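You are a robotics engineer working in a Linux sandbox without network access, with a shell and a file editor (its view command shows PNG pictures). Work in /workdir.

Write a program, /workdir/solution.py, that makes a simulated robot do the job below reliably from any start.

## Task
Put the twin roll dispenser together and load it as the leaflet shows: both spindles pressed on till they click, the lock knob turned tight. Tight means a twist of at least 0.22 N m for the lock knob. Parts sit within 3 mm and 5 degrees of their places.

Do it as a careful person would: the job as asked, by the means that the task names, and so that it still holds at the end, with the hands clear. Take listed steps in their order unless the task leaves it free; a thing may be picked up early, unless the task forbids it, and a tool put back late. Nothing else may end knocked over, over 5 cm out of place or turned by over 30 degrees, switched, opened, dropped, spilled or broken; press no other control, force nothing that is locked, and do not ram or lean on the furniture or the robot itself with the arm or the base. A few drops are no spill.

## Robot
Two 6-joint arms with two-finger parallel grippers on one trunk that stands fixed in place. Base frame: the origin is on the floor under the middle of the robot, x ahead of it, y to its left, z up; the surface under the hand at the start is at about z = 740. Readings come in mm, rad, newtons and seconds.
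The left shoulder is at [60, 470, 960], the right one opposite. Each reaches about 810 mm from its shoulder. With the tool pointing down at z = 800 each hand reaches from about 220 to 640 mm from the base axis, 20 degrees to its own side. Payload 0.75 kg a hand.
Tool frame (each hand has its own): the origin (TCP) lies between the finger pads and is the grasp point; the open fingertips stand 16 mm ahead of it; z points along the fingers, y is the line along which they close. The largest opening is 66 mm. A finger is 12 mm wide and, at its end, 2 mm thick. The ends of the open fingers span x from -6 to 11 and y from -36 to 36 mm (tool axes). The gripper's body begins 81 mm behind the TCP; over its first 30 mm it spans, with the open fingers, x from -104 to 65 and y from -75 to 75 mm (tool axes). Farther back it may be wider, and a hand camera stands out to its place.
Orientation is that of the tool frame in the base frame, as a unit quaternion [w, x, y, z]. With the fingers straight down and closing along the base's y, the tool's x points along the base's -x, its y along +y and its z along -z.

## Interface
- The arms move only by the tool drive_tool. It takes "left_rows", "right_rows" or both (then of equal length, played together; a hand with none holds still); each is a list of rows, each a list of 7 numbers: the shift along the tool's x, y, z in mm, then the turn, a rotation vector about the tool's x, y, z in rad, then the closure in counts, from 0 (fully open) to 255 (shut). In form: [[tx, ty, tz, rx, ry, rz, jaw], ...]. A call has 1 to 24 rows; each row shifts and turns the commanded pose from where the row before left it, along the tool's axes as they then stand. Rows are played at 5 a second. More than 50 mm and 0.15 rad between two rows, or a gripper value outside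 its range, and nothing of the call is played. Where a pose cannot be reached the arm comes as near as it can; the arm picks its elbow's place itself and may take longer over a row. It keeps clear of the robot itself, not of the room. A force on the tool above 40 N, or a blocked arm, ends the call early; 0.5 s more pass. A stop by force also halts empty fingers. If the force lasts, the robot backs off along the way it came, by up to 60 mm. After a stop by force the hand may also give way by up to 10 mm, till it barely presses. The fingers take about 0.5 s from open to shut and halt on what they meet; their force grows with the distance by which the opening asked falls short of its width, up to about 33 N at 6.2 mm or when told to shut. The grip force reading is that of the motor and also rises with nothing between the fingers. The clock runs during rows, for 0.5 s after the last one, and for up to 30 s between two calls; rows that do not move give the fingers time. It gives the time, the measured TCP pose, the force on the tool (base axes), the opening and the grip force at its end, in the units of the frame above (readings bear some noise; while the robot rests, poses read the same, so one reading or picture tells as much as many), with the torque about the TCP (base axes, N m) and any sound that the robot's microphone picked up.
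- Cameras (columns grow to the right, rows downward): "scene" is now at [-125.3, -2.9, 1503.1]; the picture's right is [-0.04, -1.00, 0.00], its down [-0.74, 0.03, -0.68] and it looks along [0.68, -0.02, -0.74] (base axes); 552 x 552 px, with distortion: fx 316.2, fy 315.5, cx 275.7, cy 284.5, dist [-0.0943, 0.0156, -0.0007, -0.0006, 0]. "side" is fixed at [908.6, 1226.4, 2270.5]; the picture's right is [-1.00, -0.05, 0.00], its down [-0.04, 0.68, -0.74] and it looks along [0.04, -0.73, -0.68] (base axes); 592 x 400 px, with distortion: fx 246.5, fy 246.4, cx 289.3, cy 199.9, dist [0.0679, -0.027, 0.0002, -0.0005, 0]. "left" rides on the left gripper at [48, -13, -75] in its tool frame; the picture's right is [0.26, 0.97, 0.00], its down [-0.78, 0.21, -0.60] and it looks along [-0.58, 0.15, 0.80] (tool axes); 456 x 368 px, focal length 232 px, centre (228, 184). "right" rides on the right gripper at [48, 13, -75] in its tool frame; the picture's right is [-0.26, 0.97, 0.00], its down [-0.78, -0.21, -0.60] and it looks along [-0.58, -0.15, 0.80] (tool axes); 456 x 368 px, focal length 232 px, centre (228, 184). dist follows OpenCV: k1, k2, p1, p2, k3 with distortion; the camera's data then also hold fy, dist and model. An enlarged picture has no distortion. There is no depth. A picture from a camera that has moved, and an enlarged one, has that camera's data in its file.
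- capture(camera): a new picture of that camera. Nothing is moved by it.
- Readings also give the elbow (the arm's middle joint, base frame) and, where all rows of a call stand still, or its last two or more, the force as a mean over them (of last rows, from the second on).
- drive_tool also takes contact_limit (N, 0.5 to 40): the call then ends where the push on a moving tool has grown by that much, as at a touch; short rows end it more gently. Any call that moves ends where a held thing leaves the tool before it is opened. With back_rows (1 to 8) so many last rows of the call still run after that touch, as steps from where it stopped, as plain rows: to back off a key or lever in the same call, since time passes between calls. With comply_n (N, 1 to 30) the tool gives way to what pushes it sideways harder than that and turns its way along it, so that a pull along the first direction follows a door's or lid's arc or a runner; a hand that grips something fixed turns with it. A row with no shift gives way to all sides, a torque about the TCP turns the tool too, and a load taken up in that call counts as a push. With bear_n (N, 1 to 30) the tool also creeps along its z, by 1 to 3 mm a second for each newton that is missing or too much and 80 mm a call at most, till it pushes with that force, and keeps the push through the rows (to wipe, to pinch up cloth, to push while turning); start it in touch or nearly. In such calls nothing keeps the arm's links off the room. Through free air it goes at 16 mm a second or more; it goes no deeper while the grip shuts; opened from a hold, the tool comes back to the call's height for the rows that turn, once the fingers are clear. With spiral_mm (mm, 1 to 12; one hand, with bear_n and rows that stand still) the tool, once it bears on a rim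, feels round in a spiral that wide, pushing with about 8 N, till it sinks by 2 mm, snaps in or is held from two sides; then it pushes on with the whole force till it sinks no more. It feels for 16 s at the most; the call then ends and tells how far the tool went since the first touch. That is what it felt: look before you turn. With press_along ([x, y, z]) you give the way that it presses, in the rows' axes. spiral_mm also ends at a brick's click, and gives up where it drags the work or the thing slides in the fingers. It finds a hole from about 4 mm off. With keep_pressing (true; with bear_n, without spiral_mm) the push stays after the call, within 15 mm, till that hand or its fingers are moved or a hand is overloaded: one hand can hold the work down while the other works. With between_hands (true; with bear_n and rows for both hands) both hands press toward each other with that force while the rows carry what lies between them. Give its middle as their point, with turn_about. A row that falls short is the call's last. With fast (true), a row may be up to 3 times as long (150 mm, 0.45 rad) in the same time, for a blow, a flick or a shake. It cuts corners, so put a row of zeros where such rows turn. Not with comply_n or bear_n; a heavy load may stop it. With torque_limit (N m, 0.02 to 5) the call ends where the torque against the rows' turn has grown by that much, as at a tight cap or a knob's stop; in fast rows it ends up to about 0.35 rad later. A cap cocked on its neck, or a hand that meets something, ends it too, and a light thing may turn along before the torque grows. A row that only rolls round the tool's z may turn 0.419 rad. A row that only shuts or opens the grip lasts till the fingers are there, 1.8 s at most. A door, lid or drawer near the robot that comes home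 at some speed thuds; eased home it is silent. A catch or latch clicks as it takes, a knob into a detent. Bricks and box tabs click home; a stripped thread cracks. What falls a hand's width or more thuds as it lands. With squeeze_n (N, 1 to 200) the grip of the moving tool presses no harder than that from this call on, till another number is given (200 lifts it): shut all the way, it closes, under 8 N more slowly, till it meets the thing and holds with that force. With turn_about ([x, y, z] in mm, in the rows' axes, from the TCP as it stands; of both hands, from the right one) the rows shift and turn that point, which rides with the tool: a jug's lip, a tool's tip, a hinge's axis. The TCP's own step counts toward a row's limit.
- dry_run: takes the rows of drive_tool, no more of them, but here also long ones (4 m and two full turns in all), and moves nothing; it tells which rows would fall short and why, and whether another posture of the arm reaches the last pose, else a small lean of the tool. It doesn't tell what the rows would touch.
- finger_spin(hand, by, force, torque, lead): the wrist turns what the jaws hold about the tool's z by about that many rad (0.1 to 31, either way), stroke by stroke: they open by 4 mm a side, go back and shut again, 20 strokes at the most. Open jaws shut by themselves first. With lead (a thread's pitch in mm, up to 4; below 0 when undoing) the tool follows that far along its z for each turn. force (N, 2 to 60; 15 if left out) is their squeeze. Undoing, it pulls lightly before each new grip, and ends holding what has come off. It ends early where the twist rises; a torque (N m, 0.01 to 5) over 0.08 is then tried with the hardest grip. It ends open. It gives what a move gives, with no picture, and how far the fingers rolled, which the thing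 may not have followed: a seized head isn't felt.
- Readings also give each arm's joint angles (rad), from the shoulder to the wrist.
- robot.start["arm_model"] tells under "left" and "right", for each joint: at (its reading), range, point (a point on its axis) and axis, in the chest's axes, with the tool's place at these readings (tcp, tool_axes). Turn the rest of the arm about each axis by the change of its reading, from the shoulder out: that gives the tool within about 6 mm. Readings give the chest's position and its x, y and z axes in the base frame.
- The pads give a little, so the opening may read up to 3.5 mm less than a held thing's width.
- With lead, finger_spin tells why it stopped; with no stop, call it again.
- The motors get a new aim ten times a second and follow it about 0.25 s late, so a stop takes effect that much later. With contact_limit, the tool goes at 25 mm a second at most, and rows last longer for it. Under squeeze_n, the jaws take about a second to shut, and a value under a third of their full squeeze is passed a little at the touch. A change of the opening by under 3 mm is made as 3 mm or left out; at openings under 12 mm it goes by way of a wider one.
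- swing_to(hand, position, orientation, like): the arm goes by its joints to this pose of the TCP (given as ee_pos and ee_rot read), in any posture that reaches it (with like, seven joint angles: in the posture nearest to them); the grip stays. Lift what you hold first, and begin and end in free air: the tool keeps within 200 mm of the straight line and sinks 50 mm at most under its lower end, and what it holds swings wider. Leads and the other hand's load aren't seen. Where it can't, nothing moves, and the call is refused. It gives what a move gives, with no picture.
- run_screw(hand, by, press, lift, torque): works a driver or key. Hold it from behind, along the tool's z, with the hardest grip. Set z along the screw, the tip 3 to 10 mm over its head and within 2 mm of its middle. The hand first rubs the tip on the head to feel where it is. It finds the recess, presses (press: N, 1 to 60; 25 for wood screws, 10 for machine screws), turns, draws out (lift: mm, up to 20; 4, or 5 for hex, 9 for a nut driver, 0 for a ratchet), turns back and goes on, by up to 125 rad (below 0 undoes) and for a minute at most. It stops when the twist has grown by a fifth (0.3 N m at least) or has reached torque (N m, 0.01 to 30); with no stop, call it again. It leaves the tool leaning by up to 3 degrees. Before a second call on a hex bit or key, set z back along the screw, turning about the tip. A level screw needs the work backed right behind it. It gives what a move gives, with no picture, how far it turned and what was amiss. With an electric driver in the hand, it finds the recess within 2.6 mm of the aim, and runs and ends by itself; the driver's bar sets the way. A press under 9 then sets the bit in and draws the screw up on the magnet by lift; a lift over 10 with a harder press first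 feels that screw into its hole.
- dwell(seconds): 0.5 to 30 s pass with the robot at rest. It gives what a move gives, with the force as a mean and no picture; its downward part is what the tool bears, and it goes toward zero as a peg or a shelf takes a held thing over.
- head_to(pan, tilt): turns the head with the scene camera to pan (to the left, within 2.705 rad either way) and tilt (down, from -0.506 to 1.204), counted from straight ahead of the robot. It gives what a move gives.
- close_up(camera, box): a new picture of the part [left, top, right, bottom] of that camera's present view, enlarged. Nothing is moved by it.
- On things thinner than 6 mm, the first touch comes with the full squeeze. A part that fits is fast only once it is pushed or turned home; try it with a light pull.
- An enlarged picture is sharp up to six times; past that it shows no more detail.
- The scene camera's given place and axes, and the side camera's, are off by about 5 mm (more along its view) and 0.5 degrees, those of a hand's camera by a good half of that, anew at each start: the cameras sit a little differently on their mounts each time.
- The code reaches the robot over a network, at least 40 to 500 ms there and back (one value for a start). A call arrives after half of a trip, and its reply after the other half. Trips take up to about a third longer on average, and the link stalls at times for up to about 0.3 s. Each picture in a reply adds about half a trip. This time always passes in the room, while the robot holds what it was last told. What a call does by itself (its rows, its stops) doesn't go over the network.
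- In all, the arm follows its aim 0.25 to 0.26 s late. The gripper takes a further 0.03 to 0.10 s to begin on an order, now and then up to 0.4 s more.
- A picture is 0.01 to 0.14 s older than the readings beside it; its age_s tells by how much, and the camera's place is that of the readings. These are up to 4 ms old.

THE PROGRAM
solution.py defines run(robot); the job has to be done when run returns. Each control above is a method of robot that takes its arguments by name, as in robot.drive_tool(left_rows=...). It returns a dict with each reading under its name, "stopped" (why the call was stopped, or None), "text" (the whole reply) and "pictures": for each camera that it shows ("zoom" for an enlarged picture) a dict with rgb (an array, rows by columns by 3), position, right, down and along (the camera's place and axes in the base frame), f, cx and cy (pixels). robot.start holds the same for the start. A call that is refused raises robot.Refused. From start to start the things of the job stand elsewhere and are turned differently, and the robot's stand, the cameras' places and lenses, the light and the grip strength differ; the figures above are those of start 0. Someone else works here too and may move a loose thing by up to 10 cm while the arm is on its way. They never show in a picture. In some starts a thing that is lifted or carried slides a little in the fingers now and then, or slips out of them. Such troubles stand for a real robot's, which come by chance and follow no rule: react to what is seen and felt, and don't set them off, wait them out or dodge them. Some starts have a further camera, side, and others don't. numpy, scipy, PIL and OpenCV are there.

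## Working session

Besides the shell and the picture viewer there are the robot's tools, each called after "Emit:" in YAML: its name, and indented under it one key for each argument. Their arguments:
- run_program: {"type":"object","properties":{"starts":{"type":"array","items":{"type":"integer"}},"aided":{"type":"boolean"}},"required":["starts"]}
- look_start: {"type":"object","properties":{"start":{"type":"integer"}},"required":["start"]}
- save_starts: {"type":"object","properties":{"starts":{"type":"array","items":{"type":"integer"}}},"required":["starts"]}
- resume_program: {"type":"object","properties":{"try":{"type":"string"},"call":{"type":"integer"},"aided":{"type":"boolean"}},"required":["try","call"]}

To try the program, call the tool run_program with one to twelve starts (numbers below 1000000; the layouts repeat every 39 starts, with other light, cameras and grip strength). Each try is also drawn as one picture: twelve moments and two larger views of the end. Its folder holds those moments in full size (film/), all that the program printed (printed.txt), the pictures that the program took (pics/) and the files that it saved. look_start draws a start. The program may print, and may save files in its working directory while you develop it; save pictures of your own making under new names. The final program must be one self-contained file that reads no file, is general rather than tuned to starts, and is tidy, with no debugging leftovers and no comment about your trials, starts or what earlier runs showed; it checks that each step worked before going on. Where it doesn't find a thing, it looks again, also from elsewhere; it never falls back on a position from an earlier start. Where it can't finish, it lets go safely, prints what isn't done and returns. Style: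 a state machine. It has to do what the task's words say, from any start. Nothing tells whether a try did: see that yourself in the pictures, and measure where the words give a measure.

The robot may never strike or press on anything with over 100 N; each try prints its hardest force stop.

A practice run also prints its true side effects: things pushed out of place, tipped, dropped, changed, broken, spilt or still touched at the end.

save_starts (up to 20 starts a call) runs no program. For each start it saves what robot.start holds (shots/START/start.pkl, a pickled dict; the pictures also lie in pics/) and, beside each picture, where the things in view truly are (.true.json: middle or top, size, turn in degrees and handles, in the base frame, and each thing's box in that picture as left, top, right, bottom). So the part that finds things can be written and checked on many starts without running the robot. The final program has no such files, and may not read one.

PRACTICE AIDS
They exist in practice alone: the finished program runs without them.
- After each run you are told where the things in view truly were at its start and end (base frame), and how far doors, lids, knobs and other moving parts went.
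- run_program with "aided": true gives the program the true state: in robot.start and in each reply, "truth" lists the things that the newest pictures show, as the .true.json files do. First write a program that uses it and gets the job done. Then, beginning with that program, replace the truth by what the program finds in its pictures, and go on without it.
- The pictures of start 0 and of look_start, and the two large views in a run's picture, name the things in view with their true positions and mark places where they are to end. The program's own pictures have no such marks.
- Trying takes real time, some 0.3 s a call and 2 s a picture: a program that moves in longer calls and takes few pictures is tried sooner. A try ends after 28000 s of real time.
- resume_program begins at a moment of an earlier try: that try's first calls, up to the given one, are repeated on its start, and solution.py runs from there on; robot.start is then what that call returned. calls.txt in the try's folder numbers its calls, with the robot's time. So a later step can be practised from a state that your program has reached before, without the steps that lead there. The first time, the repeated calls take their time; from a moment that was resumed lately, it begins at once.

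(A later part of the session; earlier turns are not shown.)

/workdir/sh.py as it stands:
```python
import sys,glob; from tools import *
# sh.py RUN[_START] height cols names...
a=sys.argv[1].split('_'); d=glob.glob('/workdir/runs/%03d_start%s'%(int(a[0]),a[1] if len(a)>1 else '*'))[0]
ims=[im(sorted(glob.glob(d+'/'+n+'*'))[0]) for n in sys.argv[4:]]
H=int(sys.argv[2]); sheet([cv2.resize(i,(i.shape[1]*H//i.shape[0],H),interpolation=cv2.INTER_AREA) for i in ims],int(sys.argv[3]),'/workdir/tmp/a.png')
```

```bash
cd /workdir; awk '/^510 .*confirm/,/ search$/' runs/057_start55/trace.txt | cut -c1-130 | head -30; for s in 48 63; do echo == $s; awk '/ slot_in$/,/ (release|recover)$/' runs/057_start$s/trace.txt | cut -c1-120 | grep -v "fit back"| head -64; done
```

```text
510 928s confirm_slot
   fit back plate ['r', 's'] 0.85 [0.09 0.04 0.  ] [0.   0.   0.04]
   fit shutter ['r', 's'] 0.90 [-1.53 -0.11 -0.51] [-0.06  1.06  0.01]
    confirm_slot rel [-2.6  0.8  1.2] [ 0.   0.6 -0. ] F [-2.02, -2.2, 9.31] w 2.90
512 928s release
    513 p0 to 1 rel [-2.2  0.8  1.4] [-0.1  0.5  0.2] F [0.05, 0.07, 5.4] w 2.90
514 932s survey
522 945s check
   fit back plate ['s'] 0.88 [-0.27  0.02  0.  ] [ 0.  0. -0.]
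   fit shutter ['s'] 0.54 [0.12 0.25 7.46] [-0.01  0.1   0.05]
   fit shutter ['s'] 0.55 [ 0.06  0.3  -0.07] [-0.15  0.06  0.05]
   fit shutter ['s'] 0.54 [ 0.08  0.49 -5.82] [-0.37  0.07  0.05]
TROUBLE the shutter does not sit in its place
523 945s recover
525 950s survey
   fit shutter ['s'] 0.08 [ 0.28 -2.45 -0.  ] [ 0.06 -0.27  0.04]
529 950s check
529 950s choose
529 950s search
== 48
492 1000s slot_in
    493 p0 to 20 rel [-3.5 -1.2 20.3] [-0.1  5.7 -0.1] F [-9.16, -11.06, -1.11] w 2.70
    494 p0 to 14 rel [-3.5 -0.1 14.2] [-0.2  5.9 -0.1] F [-8.8, -10.2, -0.07] w 2.70
    495 p0 to 13 rel [ 2.1  0.6 14.3] [-0.   6.1  0.1] F [-9.0, -9.9, 0.24] w 2.70
    496 p0 to 10 rel [ 4.3 -3.5  9.4] [-0.1  0.3 -0.5] F [9.58, 11.36, -1.62] w 2.70
    497 p0 to 0 rel [ 1.1 -4.  -1.4] [-0.3  0.2 -0.4] F [0.1, -1.27, 1.85] w 2.70
    slot_in rel [ 3.  -4.2 -1.4] [-0.3  0.2 -0.4] F [0.1, -1.27, 1.85] w 2.70
497 1010s confirm_slot
   fit shutter ['r', 's'] 0.56 [ 3.99 -0.14 -0.92] [-0.1  -2.36  0.45]
   fit shutter ['r', 's'] 0.65 [ 0.32  0.61 -1.71] [ 0.8  -2.34 -0.23]
TROUBLE the shutter does not stand in its slot
    confirm_slot rel [ 9.6 -1.1 -2.3] [-0.6 -2.1 -0.6] F [0.1, -1.27, 1.85] w 2.70
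499 1010s recover
526 1075s slot_in
    527 p0 to 20 rel [-4.1 -0.1 19.8] [-0.1  6.1  0.1] F [-8.06, -10.53, -0.46] w 2.70
    528 p0 to 14 rel [-4.6 -0.9 11.1] [-0.3  6.4  0.1] F [-3.7, -3.88, 0.9] w 2.70
    529 p0 to 13 rel [ 3.  -0.5 13.5] [-0.3  6.4  0.3] F [-9.15, -10.57, -0.35] w 2.70
    530 p0 to 10 rel [ 2.6 -0.8  9.9] [0.1 0.3 0.1] F [8.61, 11.01, -2.05] w 2.70
    531 p0 to 1 rel [-0.5 -0.   0.5] [ 0.1  0.3 -0.1] F [0.88, 1.5, 1.94] w 2.70
    532 p0 to -2 rel [ 0.1  0.6 -0.1] [ 0.2  0.1 -0.1] F [0.5, 0.68, 6.22] w 2.70
    slot_in rel [ 2.8 -0.3 -0.1] [ 0.2  0.1 -0.1] F [0.5, 0.68, 6.22] w 2.70
532 1087s confirm_slot
   fit shutter ['r', 's'] 0.62 [-0.92  0.09  0.16] [-0.01  0.39 -0.24]
   fit shutter ['r', 's'] 0.61 [ 1.16  1.08 -0.95] [ 0.76 -1.88 -0.55]
   fit shutter ['r', 's'] 0.54 [-3.15 -0.82  1.31] [-0.97  4.3   0.1 ]
   fit shutter ['r', 's'] 0.59 [ 6.23  1.59 -2.04] [ 0.66 -4.59 -0.67]
   fit shutter ['r', 's'] 0.50 [-11.71  -1.97   1.87] [-2.06 12.19 -0.36]
   fit shutter ['r', 's'] 0.59 [-0.15  0.14  0.24] [-0.06  0.64 -0.13]
   fit shutter ['r', 's'] 0.49 [ 1.17  1.01 -0.35] [ 0.56 -0.72 -0.43]
   fit shutter ['r', 's'] 0.56 [-4.45 -0.85  1.94] [-1.1   5.5  -0.14]
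   fit shutter ['r', 's'] 0.46 [ 4.3   1.56 -3.03] [ 0.89 -4.05 -0.59]
   fit shutter ['r', 's'] 0.50 [-10.7   -1.85   1.14] [-1.51  9.03 -0.33]
    confirm_slot rel [ 1.4 -0.1  0.1] [ 0.2  0.5 -0.3] F [0.5, 0.68, 6.22] w 2.70
534 1087s release
== 63
540 1217s slot_in
    541 p0 to 20 rel [ 4.7  0.7 21.2] [-0.2 -6.   0.3] F [-5.52, -8.98, -0.23] w 2.80
    542 p0 to 14 rel [ 1.9 -0.8 16.5] [-0.4 -5.8 -0.2] F [-4.2, -7.0, 1.8] w 2.80
    543 p0 to 14 rel [ 1.7 -1.  16.6] [-0.4 -5.8 -0.2] F [-5.81, -9.46, 0.71] w 2.80
    544 p0 to 14 rel [ 4.1  0.8 13.5] [-0.3 -5.8 -0. ] F [7.54, 12.09, -1.41] w 2.80
    545 p0 to 13 rel [ 0.9 -0.9 13.8] [-0.  -6.2  0.3] F [-6.99, -9.98, -0.03] w 2.80
    546 p0 to 10 rel [1.  0.9 9.2] [-0.3 -0.2  0.1] F [5.83, 10.63, -1.77] w 2.80
    547 p0 to 0 rel [-0.1 -0.6  2.8] [-0.4  0.   0.2] F [0.1, 0.93, 5.17] w 2.80
    548 p0 to -2 rel [-0.2 -1.9  2. ] [-0.5  0.1  0.4] F [-2.62, -3.41, 3.99] w 2.80
    549 p5 to -2 rel [-0.1 -1.2  0.8] [-0.4  0.1  0.1] F [-2.85, -5.31, 4.64] w 2.80
    550 p5 to -2 rel [-0.1 -1.1  0.8] [-0.3  0.1  0. ] F [-2.11, -2.98, 4.49] w 2.80
    551 p10 to -2 rel [-0.3 -1.2  0.6] [-0.3  0.2  0. ] F [0.08, 0.78, 8.17] w 2.80
    552 p15 to -2 rel [-0.4 -1.5  0.3] [-0.4  0.5  0.2] F [2.92, 6.27, 13.12] w 2.80
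    slot_in rel [ 0.7 -0.7  0.3] [-0.4  0.5  0.2] F [2.92, 6.27, 13.12] w 2.80
552 1242s confirm_slot
   fit shutter ['r', 's'] 0.59 [ 2.53  0.14 -1.4 ] [ 0.22 -3.71 -0.03]
   fit shutter ['r', 's'] 0.58 [ 2.15  0.6  -1.95] [ 0.31 -2.07 -0.27]
   fit shutter ['r', 's'] 0.55 [-3.2  -0.51  0.33] [-0.4   2.28 -0.04]
   fit shutter ['r', 's'] 0.63 [ 3.71  0.86 -1.37] [ 0.18 -1.35 -0.56]
   fit shutter ['r', 's'] 0.20 [1.44 0.2  0.2 ] [ 0.16 -1.35  0.04]
   fit shutter ['r', 's'] 0.58 [ 3.52  0.26 -1.43] [ 0.26 -3.88 -0.04]
   fit shutter ['r', 's'] 0.64 [ 6.39  0.74 -3.95] [ 0.75 -8.39 -0.2 ]
   fit shutter ['r', 's'] 0.56 [-1.7  -0.33  0.38] [-0.33  1.56 -0.05]
   fit shutter ['r', 's'] 0.46 [ 0.78  0.77 -0.84] [ 0.17 -0.82 -0.51]
   fit shutter ['r', 's'] 0.48 [-2.48 -0.52 -0.07] [-0.37  1.91  0.17]
TROUBLE the shutter does not stand in its slot
    confirm_slot rel [-4.6 -0.5 -0.9] [-0.4  4.2  0.2] F [2.92, 6.27, 13.12] w 2.80
554 1242s recover
578 1310s slot_in
    579 p0 to 20 rel [ 3.3 -0.3 21.5] [-0.1 -6.1 -0.1] F [-6.13, -8.99, -0.76] w 2.80
    580 p0 to 14 rel [ 5.1  1.  12.8] [ 0.1 -6.3 -0. ] F [-2.78, -3.77, 1.24] w 2.80
    581 p0 to 13 rel [-0.8 -0.1 13.8] [ 0.1 -6.2 -0. ] F [-7.42, -9.73, -0.62] w 2.80
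    582 p0 to 10 rel [-0.7  0.9  9.2] [ 0.1 -0.2 -0.2] F [6.24, 11.63, -1.89] w 2.80
    583 p0 to 0 rel [ 0.3 -0.8  2.1] [ 0.  -0.2  0. ] F [-0.68, 0.29, 3.32] w 2.80
    584 p0 to -2 rel [ 0.  -0.6  0.2] [ 0.1 -0.1  0. ] F [-2.31, -2.42, 6.07] w 2.80
    585 p0 to -2 rel [ 0.2 -1.6  0.2] [-0.1 -0.1 -0.1] F [2.3, 5.04, -1.74] w 2.80
    586 p5 to -2 rel [ 0.2 -1.5 -0. ] [-0.2 -0.  -0. ] F [4.36, 8.66, 3.18] w 2.80
    slot_in rel [-0.4 -0.6 -0. ] [-0.2 -0.  -0. ] F [4.36, 8.66, 3.18] w 2.80
586 1327s confirm_slot
   fit shutter ['r', 's'] 0.59 [ 3.96  0.07 -1.44] [ 0.15 -3.89  0.18]
   fit shutter ['r', 's'] 0.58 [ 2.19  0.37 -0.83] [ 0.21 -1.85 -0.13]
   fit shutter ['r', 's'] 0.61 [-2.68 -0.68  0.6 ] [-0.59  2.44  0.09]
   fit shutter ['r', 's'] 0.65 [ 1.76  0.55 -0.63] [-0.   -1.39 -0.47]
   fit shutter ['r', 's'] 0.56 [-2.75 -0.89  0.04] [-0.69  2.35  0.47]
   fit shutter ['r', 's'] 0.58 [ 4.75  0.12 -1.44] [ 0.16 -4.    0.16]
   fit shutter ['r', 's'] 0.58 [ 1.11  0.31 -0.38] [ 0.12 -0.41 -0.12]
   fit shutter ['r', 's'] 0.62 [-2.27 -0.62  0.69] [-0.56  2.22  0.03]
   fit shutter ['r', 's'] 0.49 [ 1.29  0.58 -0.79] [ 0.2  -1.11 -0.35]
   fit shutter ['r', 's'] 0.55 [-1.45 -0.48 -0.45] [-0.34  0.62  0.44]
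TROUBLE the shutter does not stand in its slot
    confirm_slot rel [-7.1 -0.2 -1.3] [-0.1  3.9  0.2] F [4.36, 8.66, 3.18] w 2.80
588 1327s recover
611 1394s slot_in
    612 p0 to 20 rel [ 4.6 -0.4 21. ] [-0.2 -5.8  0.3] F [-5.65, -8.85, -0.55] w 2.80
    613 p0 to 14 rel [ 2.2 -3.9 17.5] [-0.7 -5.5  0.4] F [-5.5, -8.57, 2.24] w 2.80
    614 p0 to 14 rel [ 2.3 -3.5 17.3] [-0.6 -5.5  0.4] F [3.65, 6.38, 6.32] w 2.80
    615 p0 to 14 rel [ 5.9  2.8 11.9] [ 0.4 -6.4  0.3] F [-1.18, -1.38, 2.71] w 2.80
    616 p0 to 13 rel [-0.2  1.1 13.6] [ 0.  -6.1  0.5] F [-1.98, -1.76, 1.19] w 2.80
    617 p0 to 10 rel [-0.6  1.8 10.8] [-0.1  0.   0.2] F [6.21, 11.01, -1.94] w 2.80
    618 p0 to 2 rel [ 0.3 -0.9  3.3] [-0.5  0.3  0.4] F [0.73, 1.71, 3.84] w 2.80
    619 p0 to -2 rel [ 0.2 -1.4  0.5] [-0.1  0.2  0.4] F [-5.41, -7.98, 2.86] w 2.80
    620 p0 to -2 rel [ 0.3 -1.8  0.2] [-0.2  0.2  0.4] F [-0.35, -0.33, 7.83] w 2.80
    621 p5 to -2 rel [ 0.2 -1.8  0.2] [-0.2  0.2  0.4] F [0.26, 1.75, 9.47] w 2.80
    slot_in rel [0.2 0.8 0.2] [-0.2  0.2  0.4] F [0.26, 1.75, 9.47] w 2.80
```

```bash
cd /workdir; ls runs/057_start55/v_4[7-9]* runs/057_start55/v_5[0-2]* | xargs -n1 basename | tr '\n' ' '; python3 sh.py 57_55 480 3 v_478 v_479 v_511 v_512 v_52
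```

```text
v_478_right.jpg v_479_scene.jpg v_488_right.jpg v_489_scene.jpg v_496_right.jpg v_497_scene.jpg v_500_right.jpg v_501_scene.jpg v_511_right.jpg v_512_scene.jpg v_523_scene.jpg 
```

View /workdir/tmp/a.png

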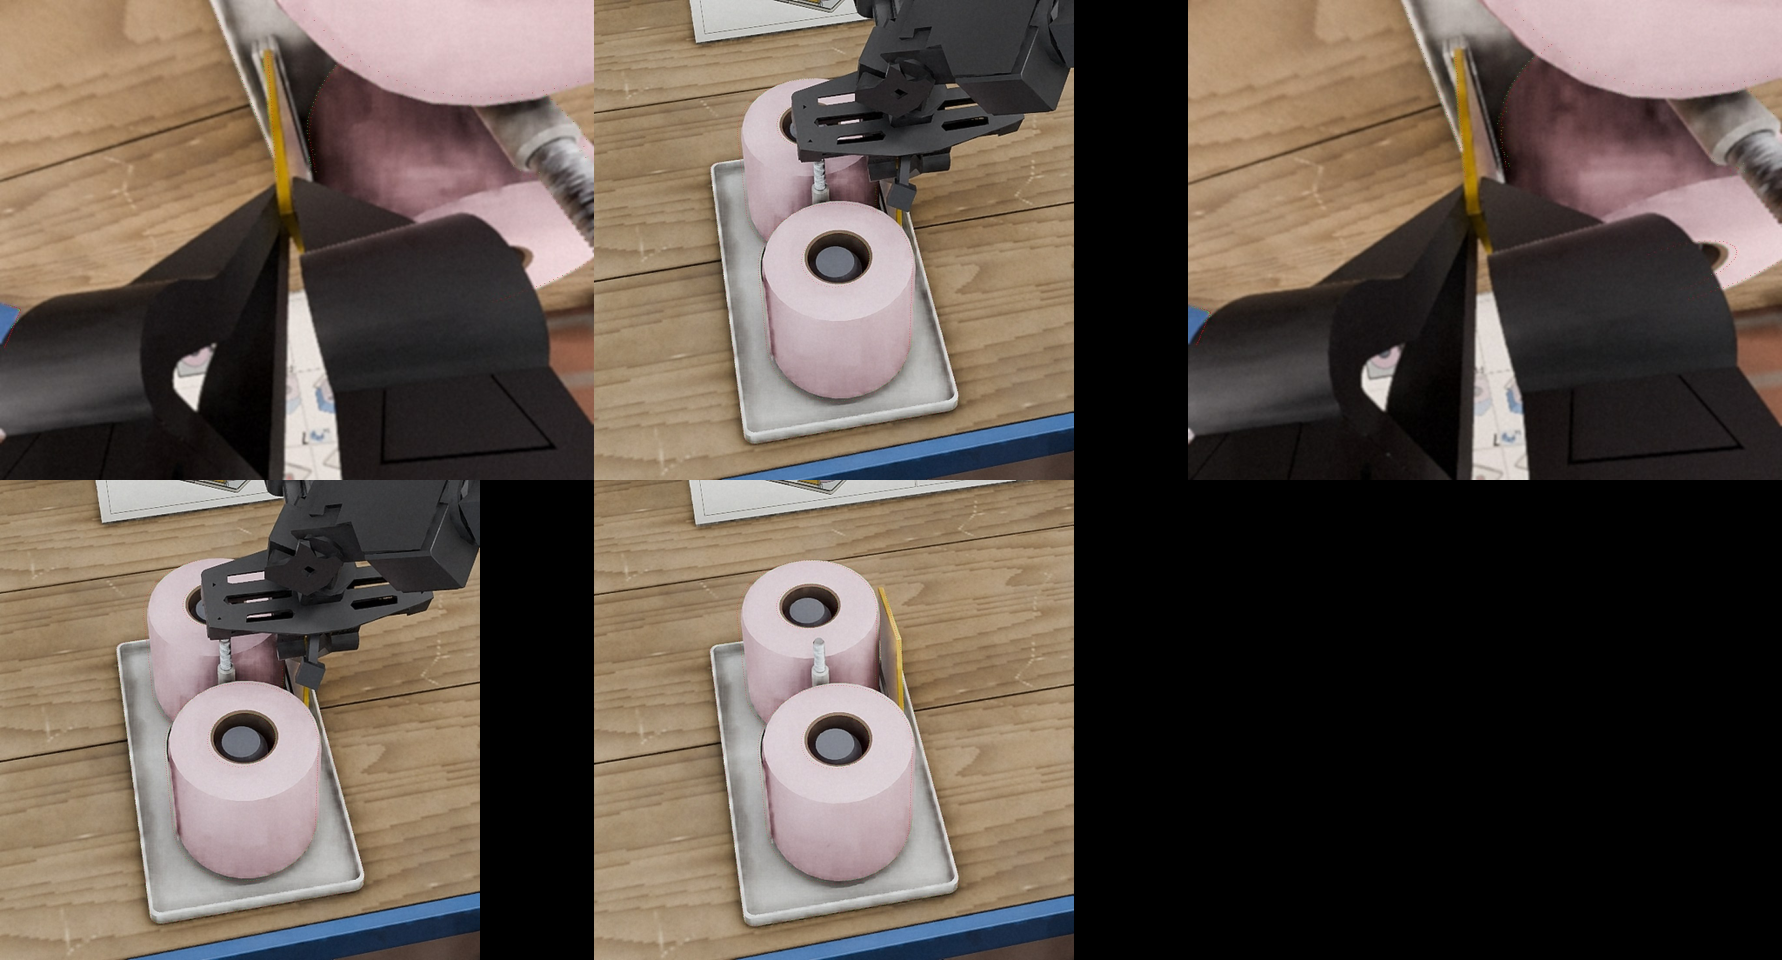

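```bash
cd /workdir && wc -l src/* && cat src/10_base* src/20_view* src/25_calib* src/30_hand*
```

```text
   161 src/10_base.py
   153 src/20_view.py
    68 src/25_calib.py
   241 src/30_hand.py
   180 src/40_shapes.py
   249 src/45_vision.py
   224 src/50_bench.py
   466 src/60_plan.py
   544 src/70_job.py
  2286 total
"""Put the twin roll dispenser together and load it as its leaflet shows.

The program is a state machine (see Job). It calibrates the cameras and the
arms on the grain of the bench, finds the parts, carries the back plate to a
spot within good reach and then fits the spindles, brake rings, rolls, shutter,
cover and lock knob. Every step is checked before the next one begins.

Lengths are in mm and angles in rad. A pose is a 4 x 4 matrix in the base frame.
"""
import contextlib
import functools
import itertools
from dataclasses import dataclass, field

import cv2
import numpy as np
from scipy.ndimage import gaussian_filter1d
from scipy.optimize import least_squares
from scipy.spatial import ConvexHull
from scipy.spatial.transform import Rotation

TABLE = 740.0
DEG = np.pi / 180
X, Y, Z = 0, 1, 2


# ----------------------------------------------------------------- geometry

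def turn(axis, angle):
    """Pose(s) turned about a coordinate axis."""
    angle = np.asarray(angle, float)
    pose = np.zeros(angle.shape + (4, 4))
    i, j = (axis + 1) % 3, (axis + 2) % 3
    pose[..., axis, axis] = pose[..., 3, 3] = 1
    pose[..., i, i] = pose[..., j, j] = np.cos(angle)
    pose[..., j, i] = np.sin(angle)
    pose[..., i, j] = -np.sin(angle)
    return pose


def shift(x=0.0, y=0.0, z=0.0):
    """Pose(s) shifted without a turn."""
    offset = np.stack(np.broadcast_arrays(x, y, z), -1)
    pose = np.broadcast_to(np.eye(4), offset.shape[:-1] + (4, 4)).copy()
    pose[..., :3, 3] = offset
    return pose


def make_pose(rotation, position):
    pose = np.eye(4)
    pose[:3, :3], pose[:3, 3] = rotation, position
    return pose


def nudge(step):
    """Pose from a shift and a rotation vector."""
    return make_pose(cv2.Rodrigues(np.asarray(step[3:], float))[0], step[:3])


def as_step(pose):
    """Shift and rotation vector of a pose."""
    return np.r_[pose[:3, 3], Rotation.from_matrix(pose[:3, :3]).as_rotvec()]


def inverse(pose):
    return np.linalg.inv(pose)


def carry(pose, points):
    """Points (n, 3) taken along by pose(s)."""
    return points @ np.swapaxes(pose[..., :3, :3], -1, -2) + pose[..., None, :3, 3]


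def length(vectors):
    return np.linalg.norm(vectors, axis=-1)


def unit(vectors):
    return vectors / np.maximum(length(vectors), 1e-9)[..., None]


def heading(pose):
    return np.arctan2(pose[..., 1, 0], pose[..., 0, 0])


def lean(pose):
    """Angle between a pose's z axis and the vertical."""
    return np.arccos(np.clip(pose[..., 2, 2], -1, 1))


def lies(pose):
    return 45 * DEG < lean(pose) < 135 * DEG


def wrap(angle):
    return (angle + np.pi) % (2 * np.pi) - np.pi


def pointing(yaw, pitch=0.0, roll=0.0):
    """Tool attitude: fingers down, leaning by pitch toward yaw, rolled about themselves."""
    return turn(Z, yaw) @ turn(Y, np.pi - np.asarray(pitch)) @ turn(Z, roll)


# --------------------------------------------------------------- kinematics

SIDES = {"left": -1.0, "right": 1.0}
UPPER_ARM = (59.55, 300.0)
FOREARM = 300.0
HAND = 199.7
JOINT_LOW = np.array([-1.5, -1.2, 0.47, -2.2, 0.26, -2.85])
JOINT_HIGH = np.array([1.5, 1.2, 2.75, 2.2, 2.10, 2.85])


def shoulder(side):
    return np.array([60.0, -470.0 * SIDES[side], 960.0])


def link_poses(side, q):
    """Poses of the six links, each at its joint, and of the tool."""
    q, sign = np.asarray(q, float), SIDES[side]
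    waist = shift(*shoulder(side)) @ turn(Z, sign * q[..., 0])
    upper = waist @ turn(Y, q[..., 1])
    elbow = upper @ shift(UPPER_ARM[0], 0, UPPER_ARM[1]) @ turn(Y, q[..., 2])
    fore = elbow @ shift(z=FOREARM) @ turn(Z, sign * q[..., 3])
    wrist = fore @ turn(Y, q[..., 4])
    hand = wrist @ turn(Z, sign * q[..., 5])
    return waist, upper, elbow, fore, wrist, hand, hand @ shift(z=HAND)


def tool_pose(side, q):
    return link_poses(side, q)[-1]


def joints_for(side, pose):
    """Elbow-up joint angles for tool pose(s); nan where the arm is too short."""
    sign = SIDES[side]
    wrist = pose[..., :3, 3] - HAND * pose[..., :3, 2] - shoulder(side)
    azimuth = np.arctan2(wrist[..., 1], wrist[..., 0])
    radius = length(wrist[..., :2])
    upper, crook = np.hypot(*UPPER_ARM), np.arctan2(*UPPER_ARM)
    cosine = (length(wrist) ** 2 - upper ** 2 - FOREARM ** 2) / (2 * upper * FOREARM)
    bend = np.arccos(np.where(abs(cosine) <= 1, cosine, np.nan))
    q1 = (np.arctan2(radius, wrist[..., 2]) - crook
          - np.arctan2(FOREARM * np.sin(bend), upper + FOREARM * np.cos(bend)))
    rest = turn(Y, -(q1 + bend + crook)) @ turn(Z, -azimuth) @ pose
    return np.stack([sign * azimuth, q1, bend + crook,
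                     sign * np.arctan2(rest[..., 1, 2], rest[..., 0, 2]),
                     np.arccos(np.clip(rest[..., 2, 2], -1, 1)),
                     sign * np.arctan2(rest[..., 2, 1], -rest[..., 2, 0])], -1)


def within_limits(q, slack=0.0):
    return ((q >= JOINT_LOW - slack) & (q <= JOINT_HIGH + slack)).all(-1)


def strain(q):
    """How awkward postures are: 0 well inside the joints' limits, inf beyond them."""
    room = np.minimum(q - JOINT_LOW, JOINT_HIGH - q)
    cost = np.square(np.maximum(1 - room / 0.35, 0)).sum(-1) + 0.15 * q[..., 3] ** 2
    cost += 25 * np.maximum(0.85 - q[..., 2], 0) ** 2
    return np.where(within_limits(q), cost, np.inf)


# -------------------------------------------------------------------- views

def picture_pose(picture):
    """The camera's pose as the robot gives it: x right, y down, z along the view."""
    u, _, v = np.linalg.svd(np.array([picture["right"], picture["down"], picture["along"]]).T)
    return make_pose(u @ v, picture["position"])


class View:
    """An undistorted picture together with its camera's pose."""

    def __init__(self, camera, picture, pose):
        self.camera, self.pose = camera, pose
        self.rgb = np.ascontiguousarray(picture["rgb"][..., :3])
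        self.f = picture["f"]
        self.centre = np.array([picture["cx"], picture["cy"]]) - 0.5
        self.size = np.array(self.rgb.shape[1::-1])
        self.colours = None

    @property
    def eye(self):
        return self.pose[:3, 3]

    def local(self, points):
        return (points - self.eye) @ self.pose[:3, :3]

    def project(self, points):
        local = self.local(points)
        return self.f * local[..., :2] / np.maximum(local[..., 2:], 1e-3) + self.centre

    def shows(self, pixels, border=0):
        return ((pixels >= border) & (pixels <= self.size - 1 - border)).all(-1)

    def rays(self, pixels):
        flat = (pixels - self.centre) / self.f
        return np.concatenate([flat, np.ones_like(flat[..., :1])], -1) @ self.pose[:3, :3].T

    def adjust(self, pixels, points):
        """Move the camera until some points show at some pixels."""
        start = self.pose

        def misses(step):
            self.pose = start @ nudge(step)
            return (self.project(points) - pixels).ravel()

        misses(least_squares(misses, np.zeros(6), loss="soft_l1", f_scale=0.3,
                             x_scale=[1, 1, 1, 0.005, 0.005, 0.005]).x)


def hit_level(eye, rays, height):
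    return eye + rays * (height - eye[2]) / rays[..., 2:]


def looks_wooden(rgb):
    return cv2.inRange(cv2.cvtColor(rgb, cv2.COLOR_RGB2HSV), (9, 45, 35), (28, 185, 255)) > 0


class BenchMap:
    """The bench top seen from above at 1 mm a pixel; rows run along x, columns along y."""

    ORIGIN = np.array([150.0, -850.0])
    SHAPE = (800, 1700)
    PATCH = 18

    def __init__(self, views):
        self.rgb = np.zeros(self.SHAPE + (3,), np.uint8)
        self.seen = np.zeros(self.SHAPE, bool)
        grain, wood = np.zeros(self.SHAPE, np.float32), np.zeros(self.SHAPE, bool)
        for view in views:
            rgb, seen = self.flatten(view)
            new = seen & ~self.seen
            view_grain, view_wood = self.grain_of(rgb, seen)
            self.rgb[new], grain[new], wood[new] = rgb[new], view_grain[new], view_wood[new]
            self.seen |= seen
        self.grain, self.wood = grain, wood
        eye = views[0].eye
        cx, cy = (eye[:2] - self.ORIGIN)[::-1] + 0.5
        self.view = View("scene", {"rgb": self.rgb, "f": eye[2] - TABLE, "cx": cx, "cy": cy},
                         make_pose([[0, 1, 0], [1, 0, 0], [0, 0, -1]], eye))

    @classmethod
    def flatten(cls, view):
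        """A view thrown onto the bench top, and where it reaches."""
        lens = np.array([[view.f, 0, view.centre[0]], [0, view.f, view.centre[1]], [0, 0, 1]])
        corner = np.r_[cls.ORIGIN, TABLE] - view.eye
        warp = lens @ view.pose[:3, :3].T @ np.c_[[0, 1, 0], [1, 0, 0], corner]
        size, flags = cls.SHAPE[::-1], cv2.WARP_INVERSE_MAP
        rgb = cv2.warpPerspective(view.rgb, warp, size, flags=flags | cv2.INTER_LINEAR)
        inner = np.pad(np.ones(view.size[::-1] - 6, np.uint8), 3)
        seen = cv2.warpPerspective(inner, warp, size, flags=flags | cv2.INTER_NEAREST) > 0
        rows, columns = np.ogrid[:cls.SHAPE[0], :cls.SHAPE[1]]
        return rgb, seen & (warp[2, 0] * columns + warp[2, 1] * rows + warp[2, 2] > 0)

    @staticmethod
    def grain_of(rgb, seen):
        """Fine brightness pattern of the bare wood, and where bare wood shows."""
        wood = (looks_wooden(cv2.blur(rgb, (3, 3))) & seen).astype(np.uint8)
        square = np.ones((5, 5), np.uint8)
        wood = cv2.erode(cv2.morphologyEx(wood, cv2.MORPH_CLOSE, square), square)
        weight = wood.astype(np.float32)
        level = np.log(rgb.sum(2, dtype=np.float32) + 10) * weight
        fine, coarse = (cv2.GaussianBlur(level, (0, 0), s) / (cv2.GaussianBlur(weight, (0, 0), s) + 1e-6)
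                        for s in (1.0, 4.0))
        return (fine - coarse) * weight, wood > 0

    def match(self, view, reach, least):
        """Pixels of a view and the bench points that they show, found by the grain; None if too few agree."""
        grain, wood = self.grain_of(*self.flatten(view))
        half, edge = self.PATCH, self.PATCH + reach
        whole = cv2.blur(wood.astype(np.float32), (2 * half + 1,) * 2) > 0.95
        spots = np.argwhere(whole[edge:-edge:12, edge:-edge:12]) * 12 + edge
        ground = np.c_[spots + self.ORIGIN, np.full(len(spots), TABLE)]
        spots = spots[length(ground - view.eye) < 2.0 * (view.eye[2] - TABLE)]
        shown, found = [], []
        for row, column in spots[::len(spots) // 160 + 1]:
            score = cv2.matchTemplate(
                self.grain[row - edge:row + edge + 1, column - edge:column + edge + 1],
                grain[row - half:row + half + 1, column - half:column + half + 1], cv2.TM_CCOEFF_NORMED)
            i, j = np.unravel_index(score.argmax(), score.shape)
            if score[i, j] > 0.55 and 0 < min(i, j) and max(i, j) < 2 * reach:
                offset = [i + peak_offset(*score[i - 1:i + 2, j]), j + peak_offset(*score[i, j - 1:j + 2])]
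                shown.append([row, column])
                found.append(np.add([row, column], offset) - reach)
        if len(shown) < least:
            return None
        shown, found = np.array(shown, float), np.array(found)
        _, agree = cv2.findHomography(shown, found, cv2.RANSAC, 1.0 + reach / 30)
        if agree is None or agree.sum() < least:
            return None
        shown, found = (np.c_[p + self.ORIGIN, np.full(len(p), TABLE)][agree.ravel() > 0]
                        for p in (shown, found))
        return view.project(shown), found

    def locate(self, view):
        """Correct a view's pose by the grain, from coarse to fine; gives the matches, or None."""
        given, pivot = view.pose, shift(*view.eye)
        for yaw in (0, 7, -7, 14, -14):
            view.pose = pivot @ turn(Z, yaw * DEG) @ inverse(pivot) @ given
            for reach, least in ((90, 20), (20, 35), (5, 40), (3, 40)):
                matches = self.match(view, reach, least)
                if matches is None:
                    break
                view.adjust(*matches)
            else:
                return matches
        return None


def peak_offset(before, top, after):
    """Where a parabola through three samples peaks, from the middle one."""
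    return 0.5 * (before - after) / np.minimum(before - 2 * top + after, -1e-9)


# -------------------------------------------------------------- calibration

class Calibration:
    """How far the cameras and the arms truly are from where they are read.

    The scene camera has a pose error. Each arm has a mount error, an offset in
    each joint and a pose error of its camera. All of them are fitted to the
    bench grain as the hand cameras see it from several postures.
    """

    SCENE_SPREAD = np.array([4, 4, 6, 0.008, 0.008, 0.008])
    ARM_SPREAD = np.array([4, 4, 4, 0.008, 0.008, 1e-4,
                           0.02, 0.015, 0.015, 0.04, 0.04, 0.04,
                           2.5, 2.5, 2.5, 0.004, 0.004, 0.004])

    def __init__(self):
        self.sightings = []
        self.adopt(np.zeros(42))

    def adopt(self, values):
        self.values = values
        self.scene = nudge(values[:6] * self.SCENE_SPREAD)
        self.mount, self.offsets, self.camera = {}, {}, {}
        for side, part in zip(SIDES, values[6:].reshape(2, -1) * self.ARM_SPREAD):
            place = shift(*shoulder(side))
            self.mount[side] = place @ nudge(part[:6]) @ inverse(place)
            self.offsets[side] = part[6:12]
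            self.camera[side] = nudge(part[12:])

    def tool(self, side, q):
        """True tool pose(s) at read joint angles."""
        return self.mount[side] @ tool_pose(side, q + self.offsets[side])

    def joints(self, side, pose):
        """Joint readings at which the tool truly has this pose."""
        return joints_for(side, inverse(self.mount[side]) @ pose) - self.offsets[side]

    def camera_pose(self, camera, given, q=None):
        """True pose of a camera whose pose is given as read."""
        if camera == "scene":
            return given @ self.scene
        return self.tool(camera, q) @ inverse(tool_pose(camera, q)) @ given @ self.camera[camera]

    def add(self, view, given, q, matches, scene_pose):
        """Note the grain matches of a hand view against a map drawn from scene_pose."""
        pixels, points = (m[::len(m) // 50 + 1] for m in matches)
        self.sightings.append((view.camera, q, inverse(tool_pose(view.camera, q)) @ given,
                               (pixels - view.centre) / view.f, carry(inverse(scene_pose), points)))

    def knows(self, side):
        return sum(sighting[0] == side for sighting in self.sightings) >= 6

    def solve(self, scene_given):
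        """Fit all errors to the sightings."""
        def misses(values):
            self.adopt(values)
            scene = self.camera_pose("scene", scene_given)
            out = [values]
            for side, q, on_tool, flat, rays in self.sightings:
                points = hit_level(scene[:3, 3], rays @ scene[:3, :3].T, TABLE)
                local = carry(inverse(self.tool(side, q) @ on_tool @ self.camera[side]), points)
                out.append(((local[:, :2] / local[:, 2:] - flat) * 500).ravel())
            return np.concatenate(out)

        fit = least_squares(misses, self.values, max_nfev=5)
        self.adopt(least_squares(misses, fit.x, loss="soft_l1", f_scale=2.0, max_nfev=4).x)


# -------------------------------------------------------------------- hands

class Trouble(Exception):
    """A move did not go as planned; the job takes stock before it goes on."""


def joint_loads(side, q, load):
    """Torques (N m) that the arm's weight and a load (kg) put on the joints."""
    links = link_poses(side, q)
    masses = ((1, 0.8, (42, 0, 210)), (2, 0.6, (0, 0, 150)), (4, 0.9, (0, 0, 90)), (5, load, (0, 0, HAND)))
    torques = np.zeros(np.shape(q))
    for joint, axis in ((1, Y), (2, Y), (3, Z), (4, Y)):
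        link = links[joint]
        direction = link[..., :3, axis] * (SIDES[side] if axis == Z else 1)
        for carrier, mass, centre in masses:
            if carrier >= joint:
                arm = carry(links[carrier], np.array([centre]))[..., 0, :] - link[..., :3, 3]
                torques[..., joint] -= 0.00981 * mass * np.cross(direction, arm)[..., 2]
    return torques


def between(start, end, steps):
    """Poses along the straight way from one pose to another, without the first."""
    spin = as_step(inverse(start) @ end)[3:]
    return np.array([make_pose(start[:3, :3] @ cv2.Rodrigues(spin * t)[0],
                               start[:3, 3] + t * (end[:3, 3] - start[:3, 3]))
                     for t in np.arange(1, steps + 1) / steps])


class Hand:
    """One arm with its gripper, steered to true poses in spite of its soft joints.

    A joint rests short of its command by a sag that grows with its torque and by
    a band of friction on the side that it came from. The commands lead by both,
    and what is left over is learnt from move to move.
    """

    SAG = np.array([0, 2.8, 2.6, 3.0, 3.0, 0]) / 1000
    BAND = np.array([1.0, 3.0, 2.0, 1.2, 1.5, 1.5]) / 1000
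    BAND_PER_TORQUE = np.array([0, 1.25, 1.2, 0, 0, 0]) / 1000
    OPENING = 66.0
    ROLL_RANGE = 2.7

    def __init__(self, rig, side):
        self.rig, self.side = rig, side
        self.read(rig.robot.start)
        self.command = self.read_pose
        self.ways, self.extra_sag, self.extra_band = np.zeros((3, 6))
        self.jaw, self.load = 0, 0.0

    def read(self, reply):
        w, x, y, z = reply[self.side + "_ee_rot"]
        self.read_pose = make_pose(Rotation.from_quat([x, y, z, w]).as_matrix(), reply[self.side + "_ee_pos"])
        self.q = joints_for(self.side, self.read_pose)
        if np.isnan(self.q).any():
            self.q = np.delete(reply[self.side + "_joint angles"], 2)
        self.width = reply[self.side + "_grip_width"]
        self.force = reply.get(self.side + "_mean force", reply[self.side + "_ft_force"])[2]
        self.twist = reply[self.side + "_wrist_torque"][2]

    @property
    def pose(self):
        return self.rig.calibration.tool(self.side, self.q)

    @property
    def rolled(self):
        """How far the wrist is turned about the tool's z axis."""
        return SIDES[self.side] * self.q[5]

    def bodies(self, camera):
        """What of this arm may hide things from a camera."""
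        bodies = [(self.pose @ pose, solid) for pose, solid in gripper_bodies(self.width)]
        if camera == self.side:
            return bodies[:2]
        return bodies + [(link, ARM_LINK) for link in link_poses(self.side, self.q)[1:3]]

    def wrists(self, poses):
        """Where the wrist is for some tool poses, from the shoulder."""
        return (inverse(self.rig.calibration.mount[self.side]) @ poses @ shift(z=-HAND))[..., :3, 3] - shoulder(self.side)

    def joints(self, poses, stretch=602.0):
        """Joint readings for true poses, as near as the arm comes.

        It draws in to keep the wrist within a stretch of the shoulder; at the wrist's limit the tool leans.
        """
        wrist = self.wrists(poses)
        spare = np.sqrt(np.maximum(stretch ** 2 - wrist[..., 2] ** 2, 0)) - length(wrist[..., :2])
        inward = np.minimum(spare, 0)[..., None] * unit(wrist[..., :2])
        q = self.rig.calibration.joints(self.side, shift(inward[..., 0], inward[..., 1]) @ poses)
        q[..., 4] = np.minimum(q[..., 4], JOINT_HIGH[4] + 0.07)
        return q

    def commands(self, path, push=0.0):
        """Commanded poses that take the joints along a path, with some downward push (N) to spare."""
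        ways = []
        for step in np.diff(np.vstack([self.q, path]), axis=0):
            self.ways = np.where(abs(step) > 1e-3, np.sign(step), self.ways)
            ways.append(self.ways)
        torques = joint_loads(self.side, path, self.load - push / 9.81)
        band = self.BAND + self.BAND_PER_TORQUE * abs(torques) + self.extra_band
        return tool_pose(self.side, path - self.SAG * torques + self.extra_sag + np.array(ways) * band)

    def learn(self, target):
        miss = np.clip(target - self.q, -0.012, 0.012)
        self.extra_sag = np.clip(self.extra_sag + 0.6 * miss, -0.03, 0.03)
        self.extra_band = np.clip(self.extra_band + 0.08 * miss * self.ways, -self.BAND, 2 * self.BAND)

    def drive(self, rows, **options):
        """Play rows of six numbers at the present jaw; gives the last reply."""
        rows = [[*map(float, row), self.jaw] for row in rows]
        for first in range(0, len(rows), 24):
            reply = self.rig.act("drive_tool", **{self.side + "_rows": rows[first:first + 24]}, **options)
            if reply["stopped"]:
                self.command = self.read_pose
                break
        return reply

    def follow(self, poses, push=None):
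        """Take the tool through true poses: with a push where it may touch, else through free air.

        The straighter the elbow, the slower it goes, as the joints' friction then reads as a large force.
        """
        path = self.joints(poses)
        rows = []
        for command, elbow in zip(self.commands(path, push or 0.0), path[:, 2]):
            step = as_step(inverse(self.command) @ command)
            pace = np.interp(elbow, (0.7, 1.4), (0.15, 1)) if push is None else 1
            parts = int(max(length(step[:3]) / 48, length(step[3:]) / 0.145) / pace) + 1
            for pose in between(self.command, command, parts):
                rows.append(as_step(inverse(self.command) @ pose))
                self.command = pose
        reply = self.drive(rows + [np.zeros(6)] * 2)
        if push is None:
            if reply["stopped"]:
                raise Trouble(f"the {self.side} hand was stopped: {reply['stopped']}")
            if length(self.pose[:3, 3] - poses[-1, :3, 3]) > 30:
                self.command = self.read_pose
                raise Trouble(f"the {self.side} hand did not get to its aim")
            self.learn(path[-1])
        return reply

    def go(self, pose, pace=20.0, push=None):
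        """Move straight to a true pose, by pace mm a row at most."""
        step = as_step(inverse(self.pose) @ pose)
        steps = int(max(length(step[:3]) / pace, length(step[3:]) / 0.1)) + 2
        return self.follow(between(self.pose, pose, steps), push)

    def settle(self, pose, tolerance=0.6, point=(0, 0, 0)):
        """Go to a pose and correct until a point of the tool is within the tolerance."""
        point = np.array([point], float)
        for _ in range(5):
            miss = (carry(pose, point) - carry(self.pose, point))[0]
            if length(as_step(inverse(self.pose) @ pose)[3:]) > 0.008:
                self.go(pose)
            elif length(miss * [1, 1, 0.4]) > tolerance:
                self.go(shift(*miss) @ self.pose)
            else:
                break

    def bear_down(self, force):
        """Push down on what is held until the force shows."""
        rest = shift(z=-2) @ self.pose
        for push in range(force, force + 30, 6):
            if self.force < force:
                self.go(rest, push=push)

    def roll(self, angle, pace, **options):
        """Turn the wrist alone, by pace rad a row at most."""
        rows = int(abs(angle) / pace) + 1
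        self.command = self.command @ turn(Z, angle)
        return self.drive([[0, 0, 0, 0, 0, angle / rows]] * rows + [np.zeros(6)] * 2, **options)

    def swing(self, q):
        """Go by the joints to a posture."""
        self.command = self.commands(np.array([q]))[0]
        x, y, z, w = Rotation.from_matrix(self.command[:3, :3]).as_quat()
        reply = self.rig.act("swing_to", hand=self.side, position=self.command[:3, 3].tolist(),
                             orientation=[w, x, y, z], like=np.insert(q, 2, 0).tolist())
        if reply["stopped"]:
            self.command = self.read_pose
            raise Trouble(f"the {self.side} arm was stopped: {reply['stopped']}")

    def counts(self, width):
        return int(round(255 * (1 - width / self.OPENING)))

    def open(self, width, **options):
        self.jaw = self.counts(width)
        return self.drive([np.zeros(6)] * 2, **options)


class Rig:
    """The robot with its calibration: both hands and the cameras."""

    def __init__(self, robot):
        self.robot, self.calibration = robot, Calibration()
        self.hands = {side: Hand(self, side) for side in SIDES}
        self.lenses = {camera: dict(robot.start["pictures"][camera]) for camera in ("scene", *SIDES)}
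        self.mounts = {side: inverse(hand.read_pose) @ picture_pose(self.lenses[side])
                       for side, hand in self.hands.items()}

    def act(self, control, **arguments):
        try:
            reply = getattr(self.robot, control)(**arguments)
        except self.robot.Refused as refusal:
            raise Trouble(f"{control} was refused: {refusal}") from None
        for hand in self.hands.values():
            hand.read(reply)
        return reply

    def camera_pose(self, camera, picture=None):
        """True pose of a camera, now or when it took a picture."""
        if camera == "scene":
            return self.calibration.camera_pose(camera, picture_pose(picture or self.lenses[camera]))
        hand = self.hands[camera]
        given = picture_pose(picture) if picture else hand.read_pose @ self.mounts[camera]
        return self.calibration.camera_pose(camera, given, hand.q)

    def picture(self, camera, points=None):
        """A hand camera's whole picture, or any camera's enlarged one around some points."""
        if points is None:
            return self.robot.capture(camera=camera)["pictures"][camera]
        lens = self.lenses[camera]
        size = np.array(lens["rgb"].shape[1::-1])
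        local = carry(inverse(self.camera_pose(camera)), np.asarray(points, float))
        local[:, 2] = np.maximum(local[:, 2], 0.58 * length(local[:, :2]))
        matrix = np.array([[lens["f"], 0, lens["cx"]], [0, lens.get("fy", lens["f"]), lens["cy"]], [0, 0, 1]])
        pixels = cv2.projectPoints(local, np.zeros(3), np.zeros(3), matrix,
                                   np.array(lens.get("dist", np.zeros(5))))[0][:, 0]
        low, high = np.clip(pixels.min(0), 0, size), np.clip(pixels.max(0), 0, size)
        if (high - low).min() < 1:
            return None
        extent = size * np.clip(((high - low) / size).max(), 0.17, 1)
        corner = np.clip((low + high - extent) / 2, 0, size - extent)
        box = np.round(np.r_[corner, corner + extent]).astype(int).tolist()
        return self.robot.close_up(camera=camera, box=box)["pictures"]["zoom"]

    def view(self, camera, points=None):
        picture = self.picture(camera, points)
        return picture and View(camera, picture, self.camera_pose(camera, picture))
```

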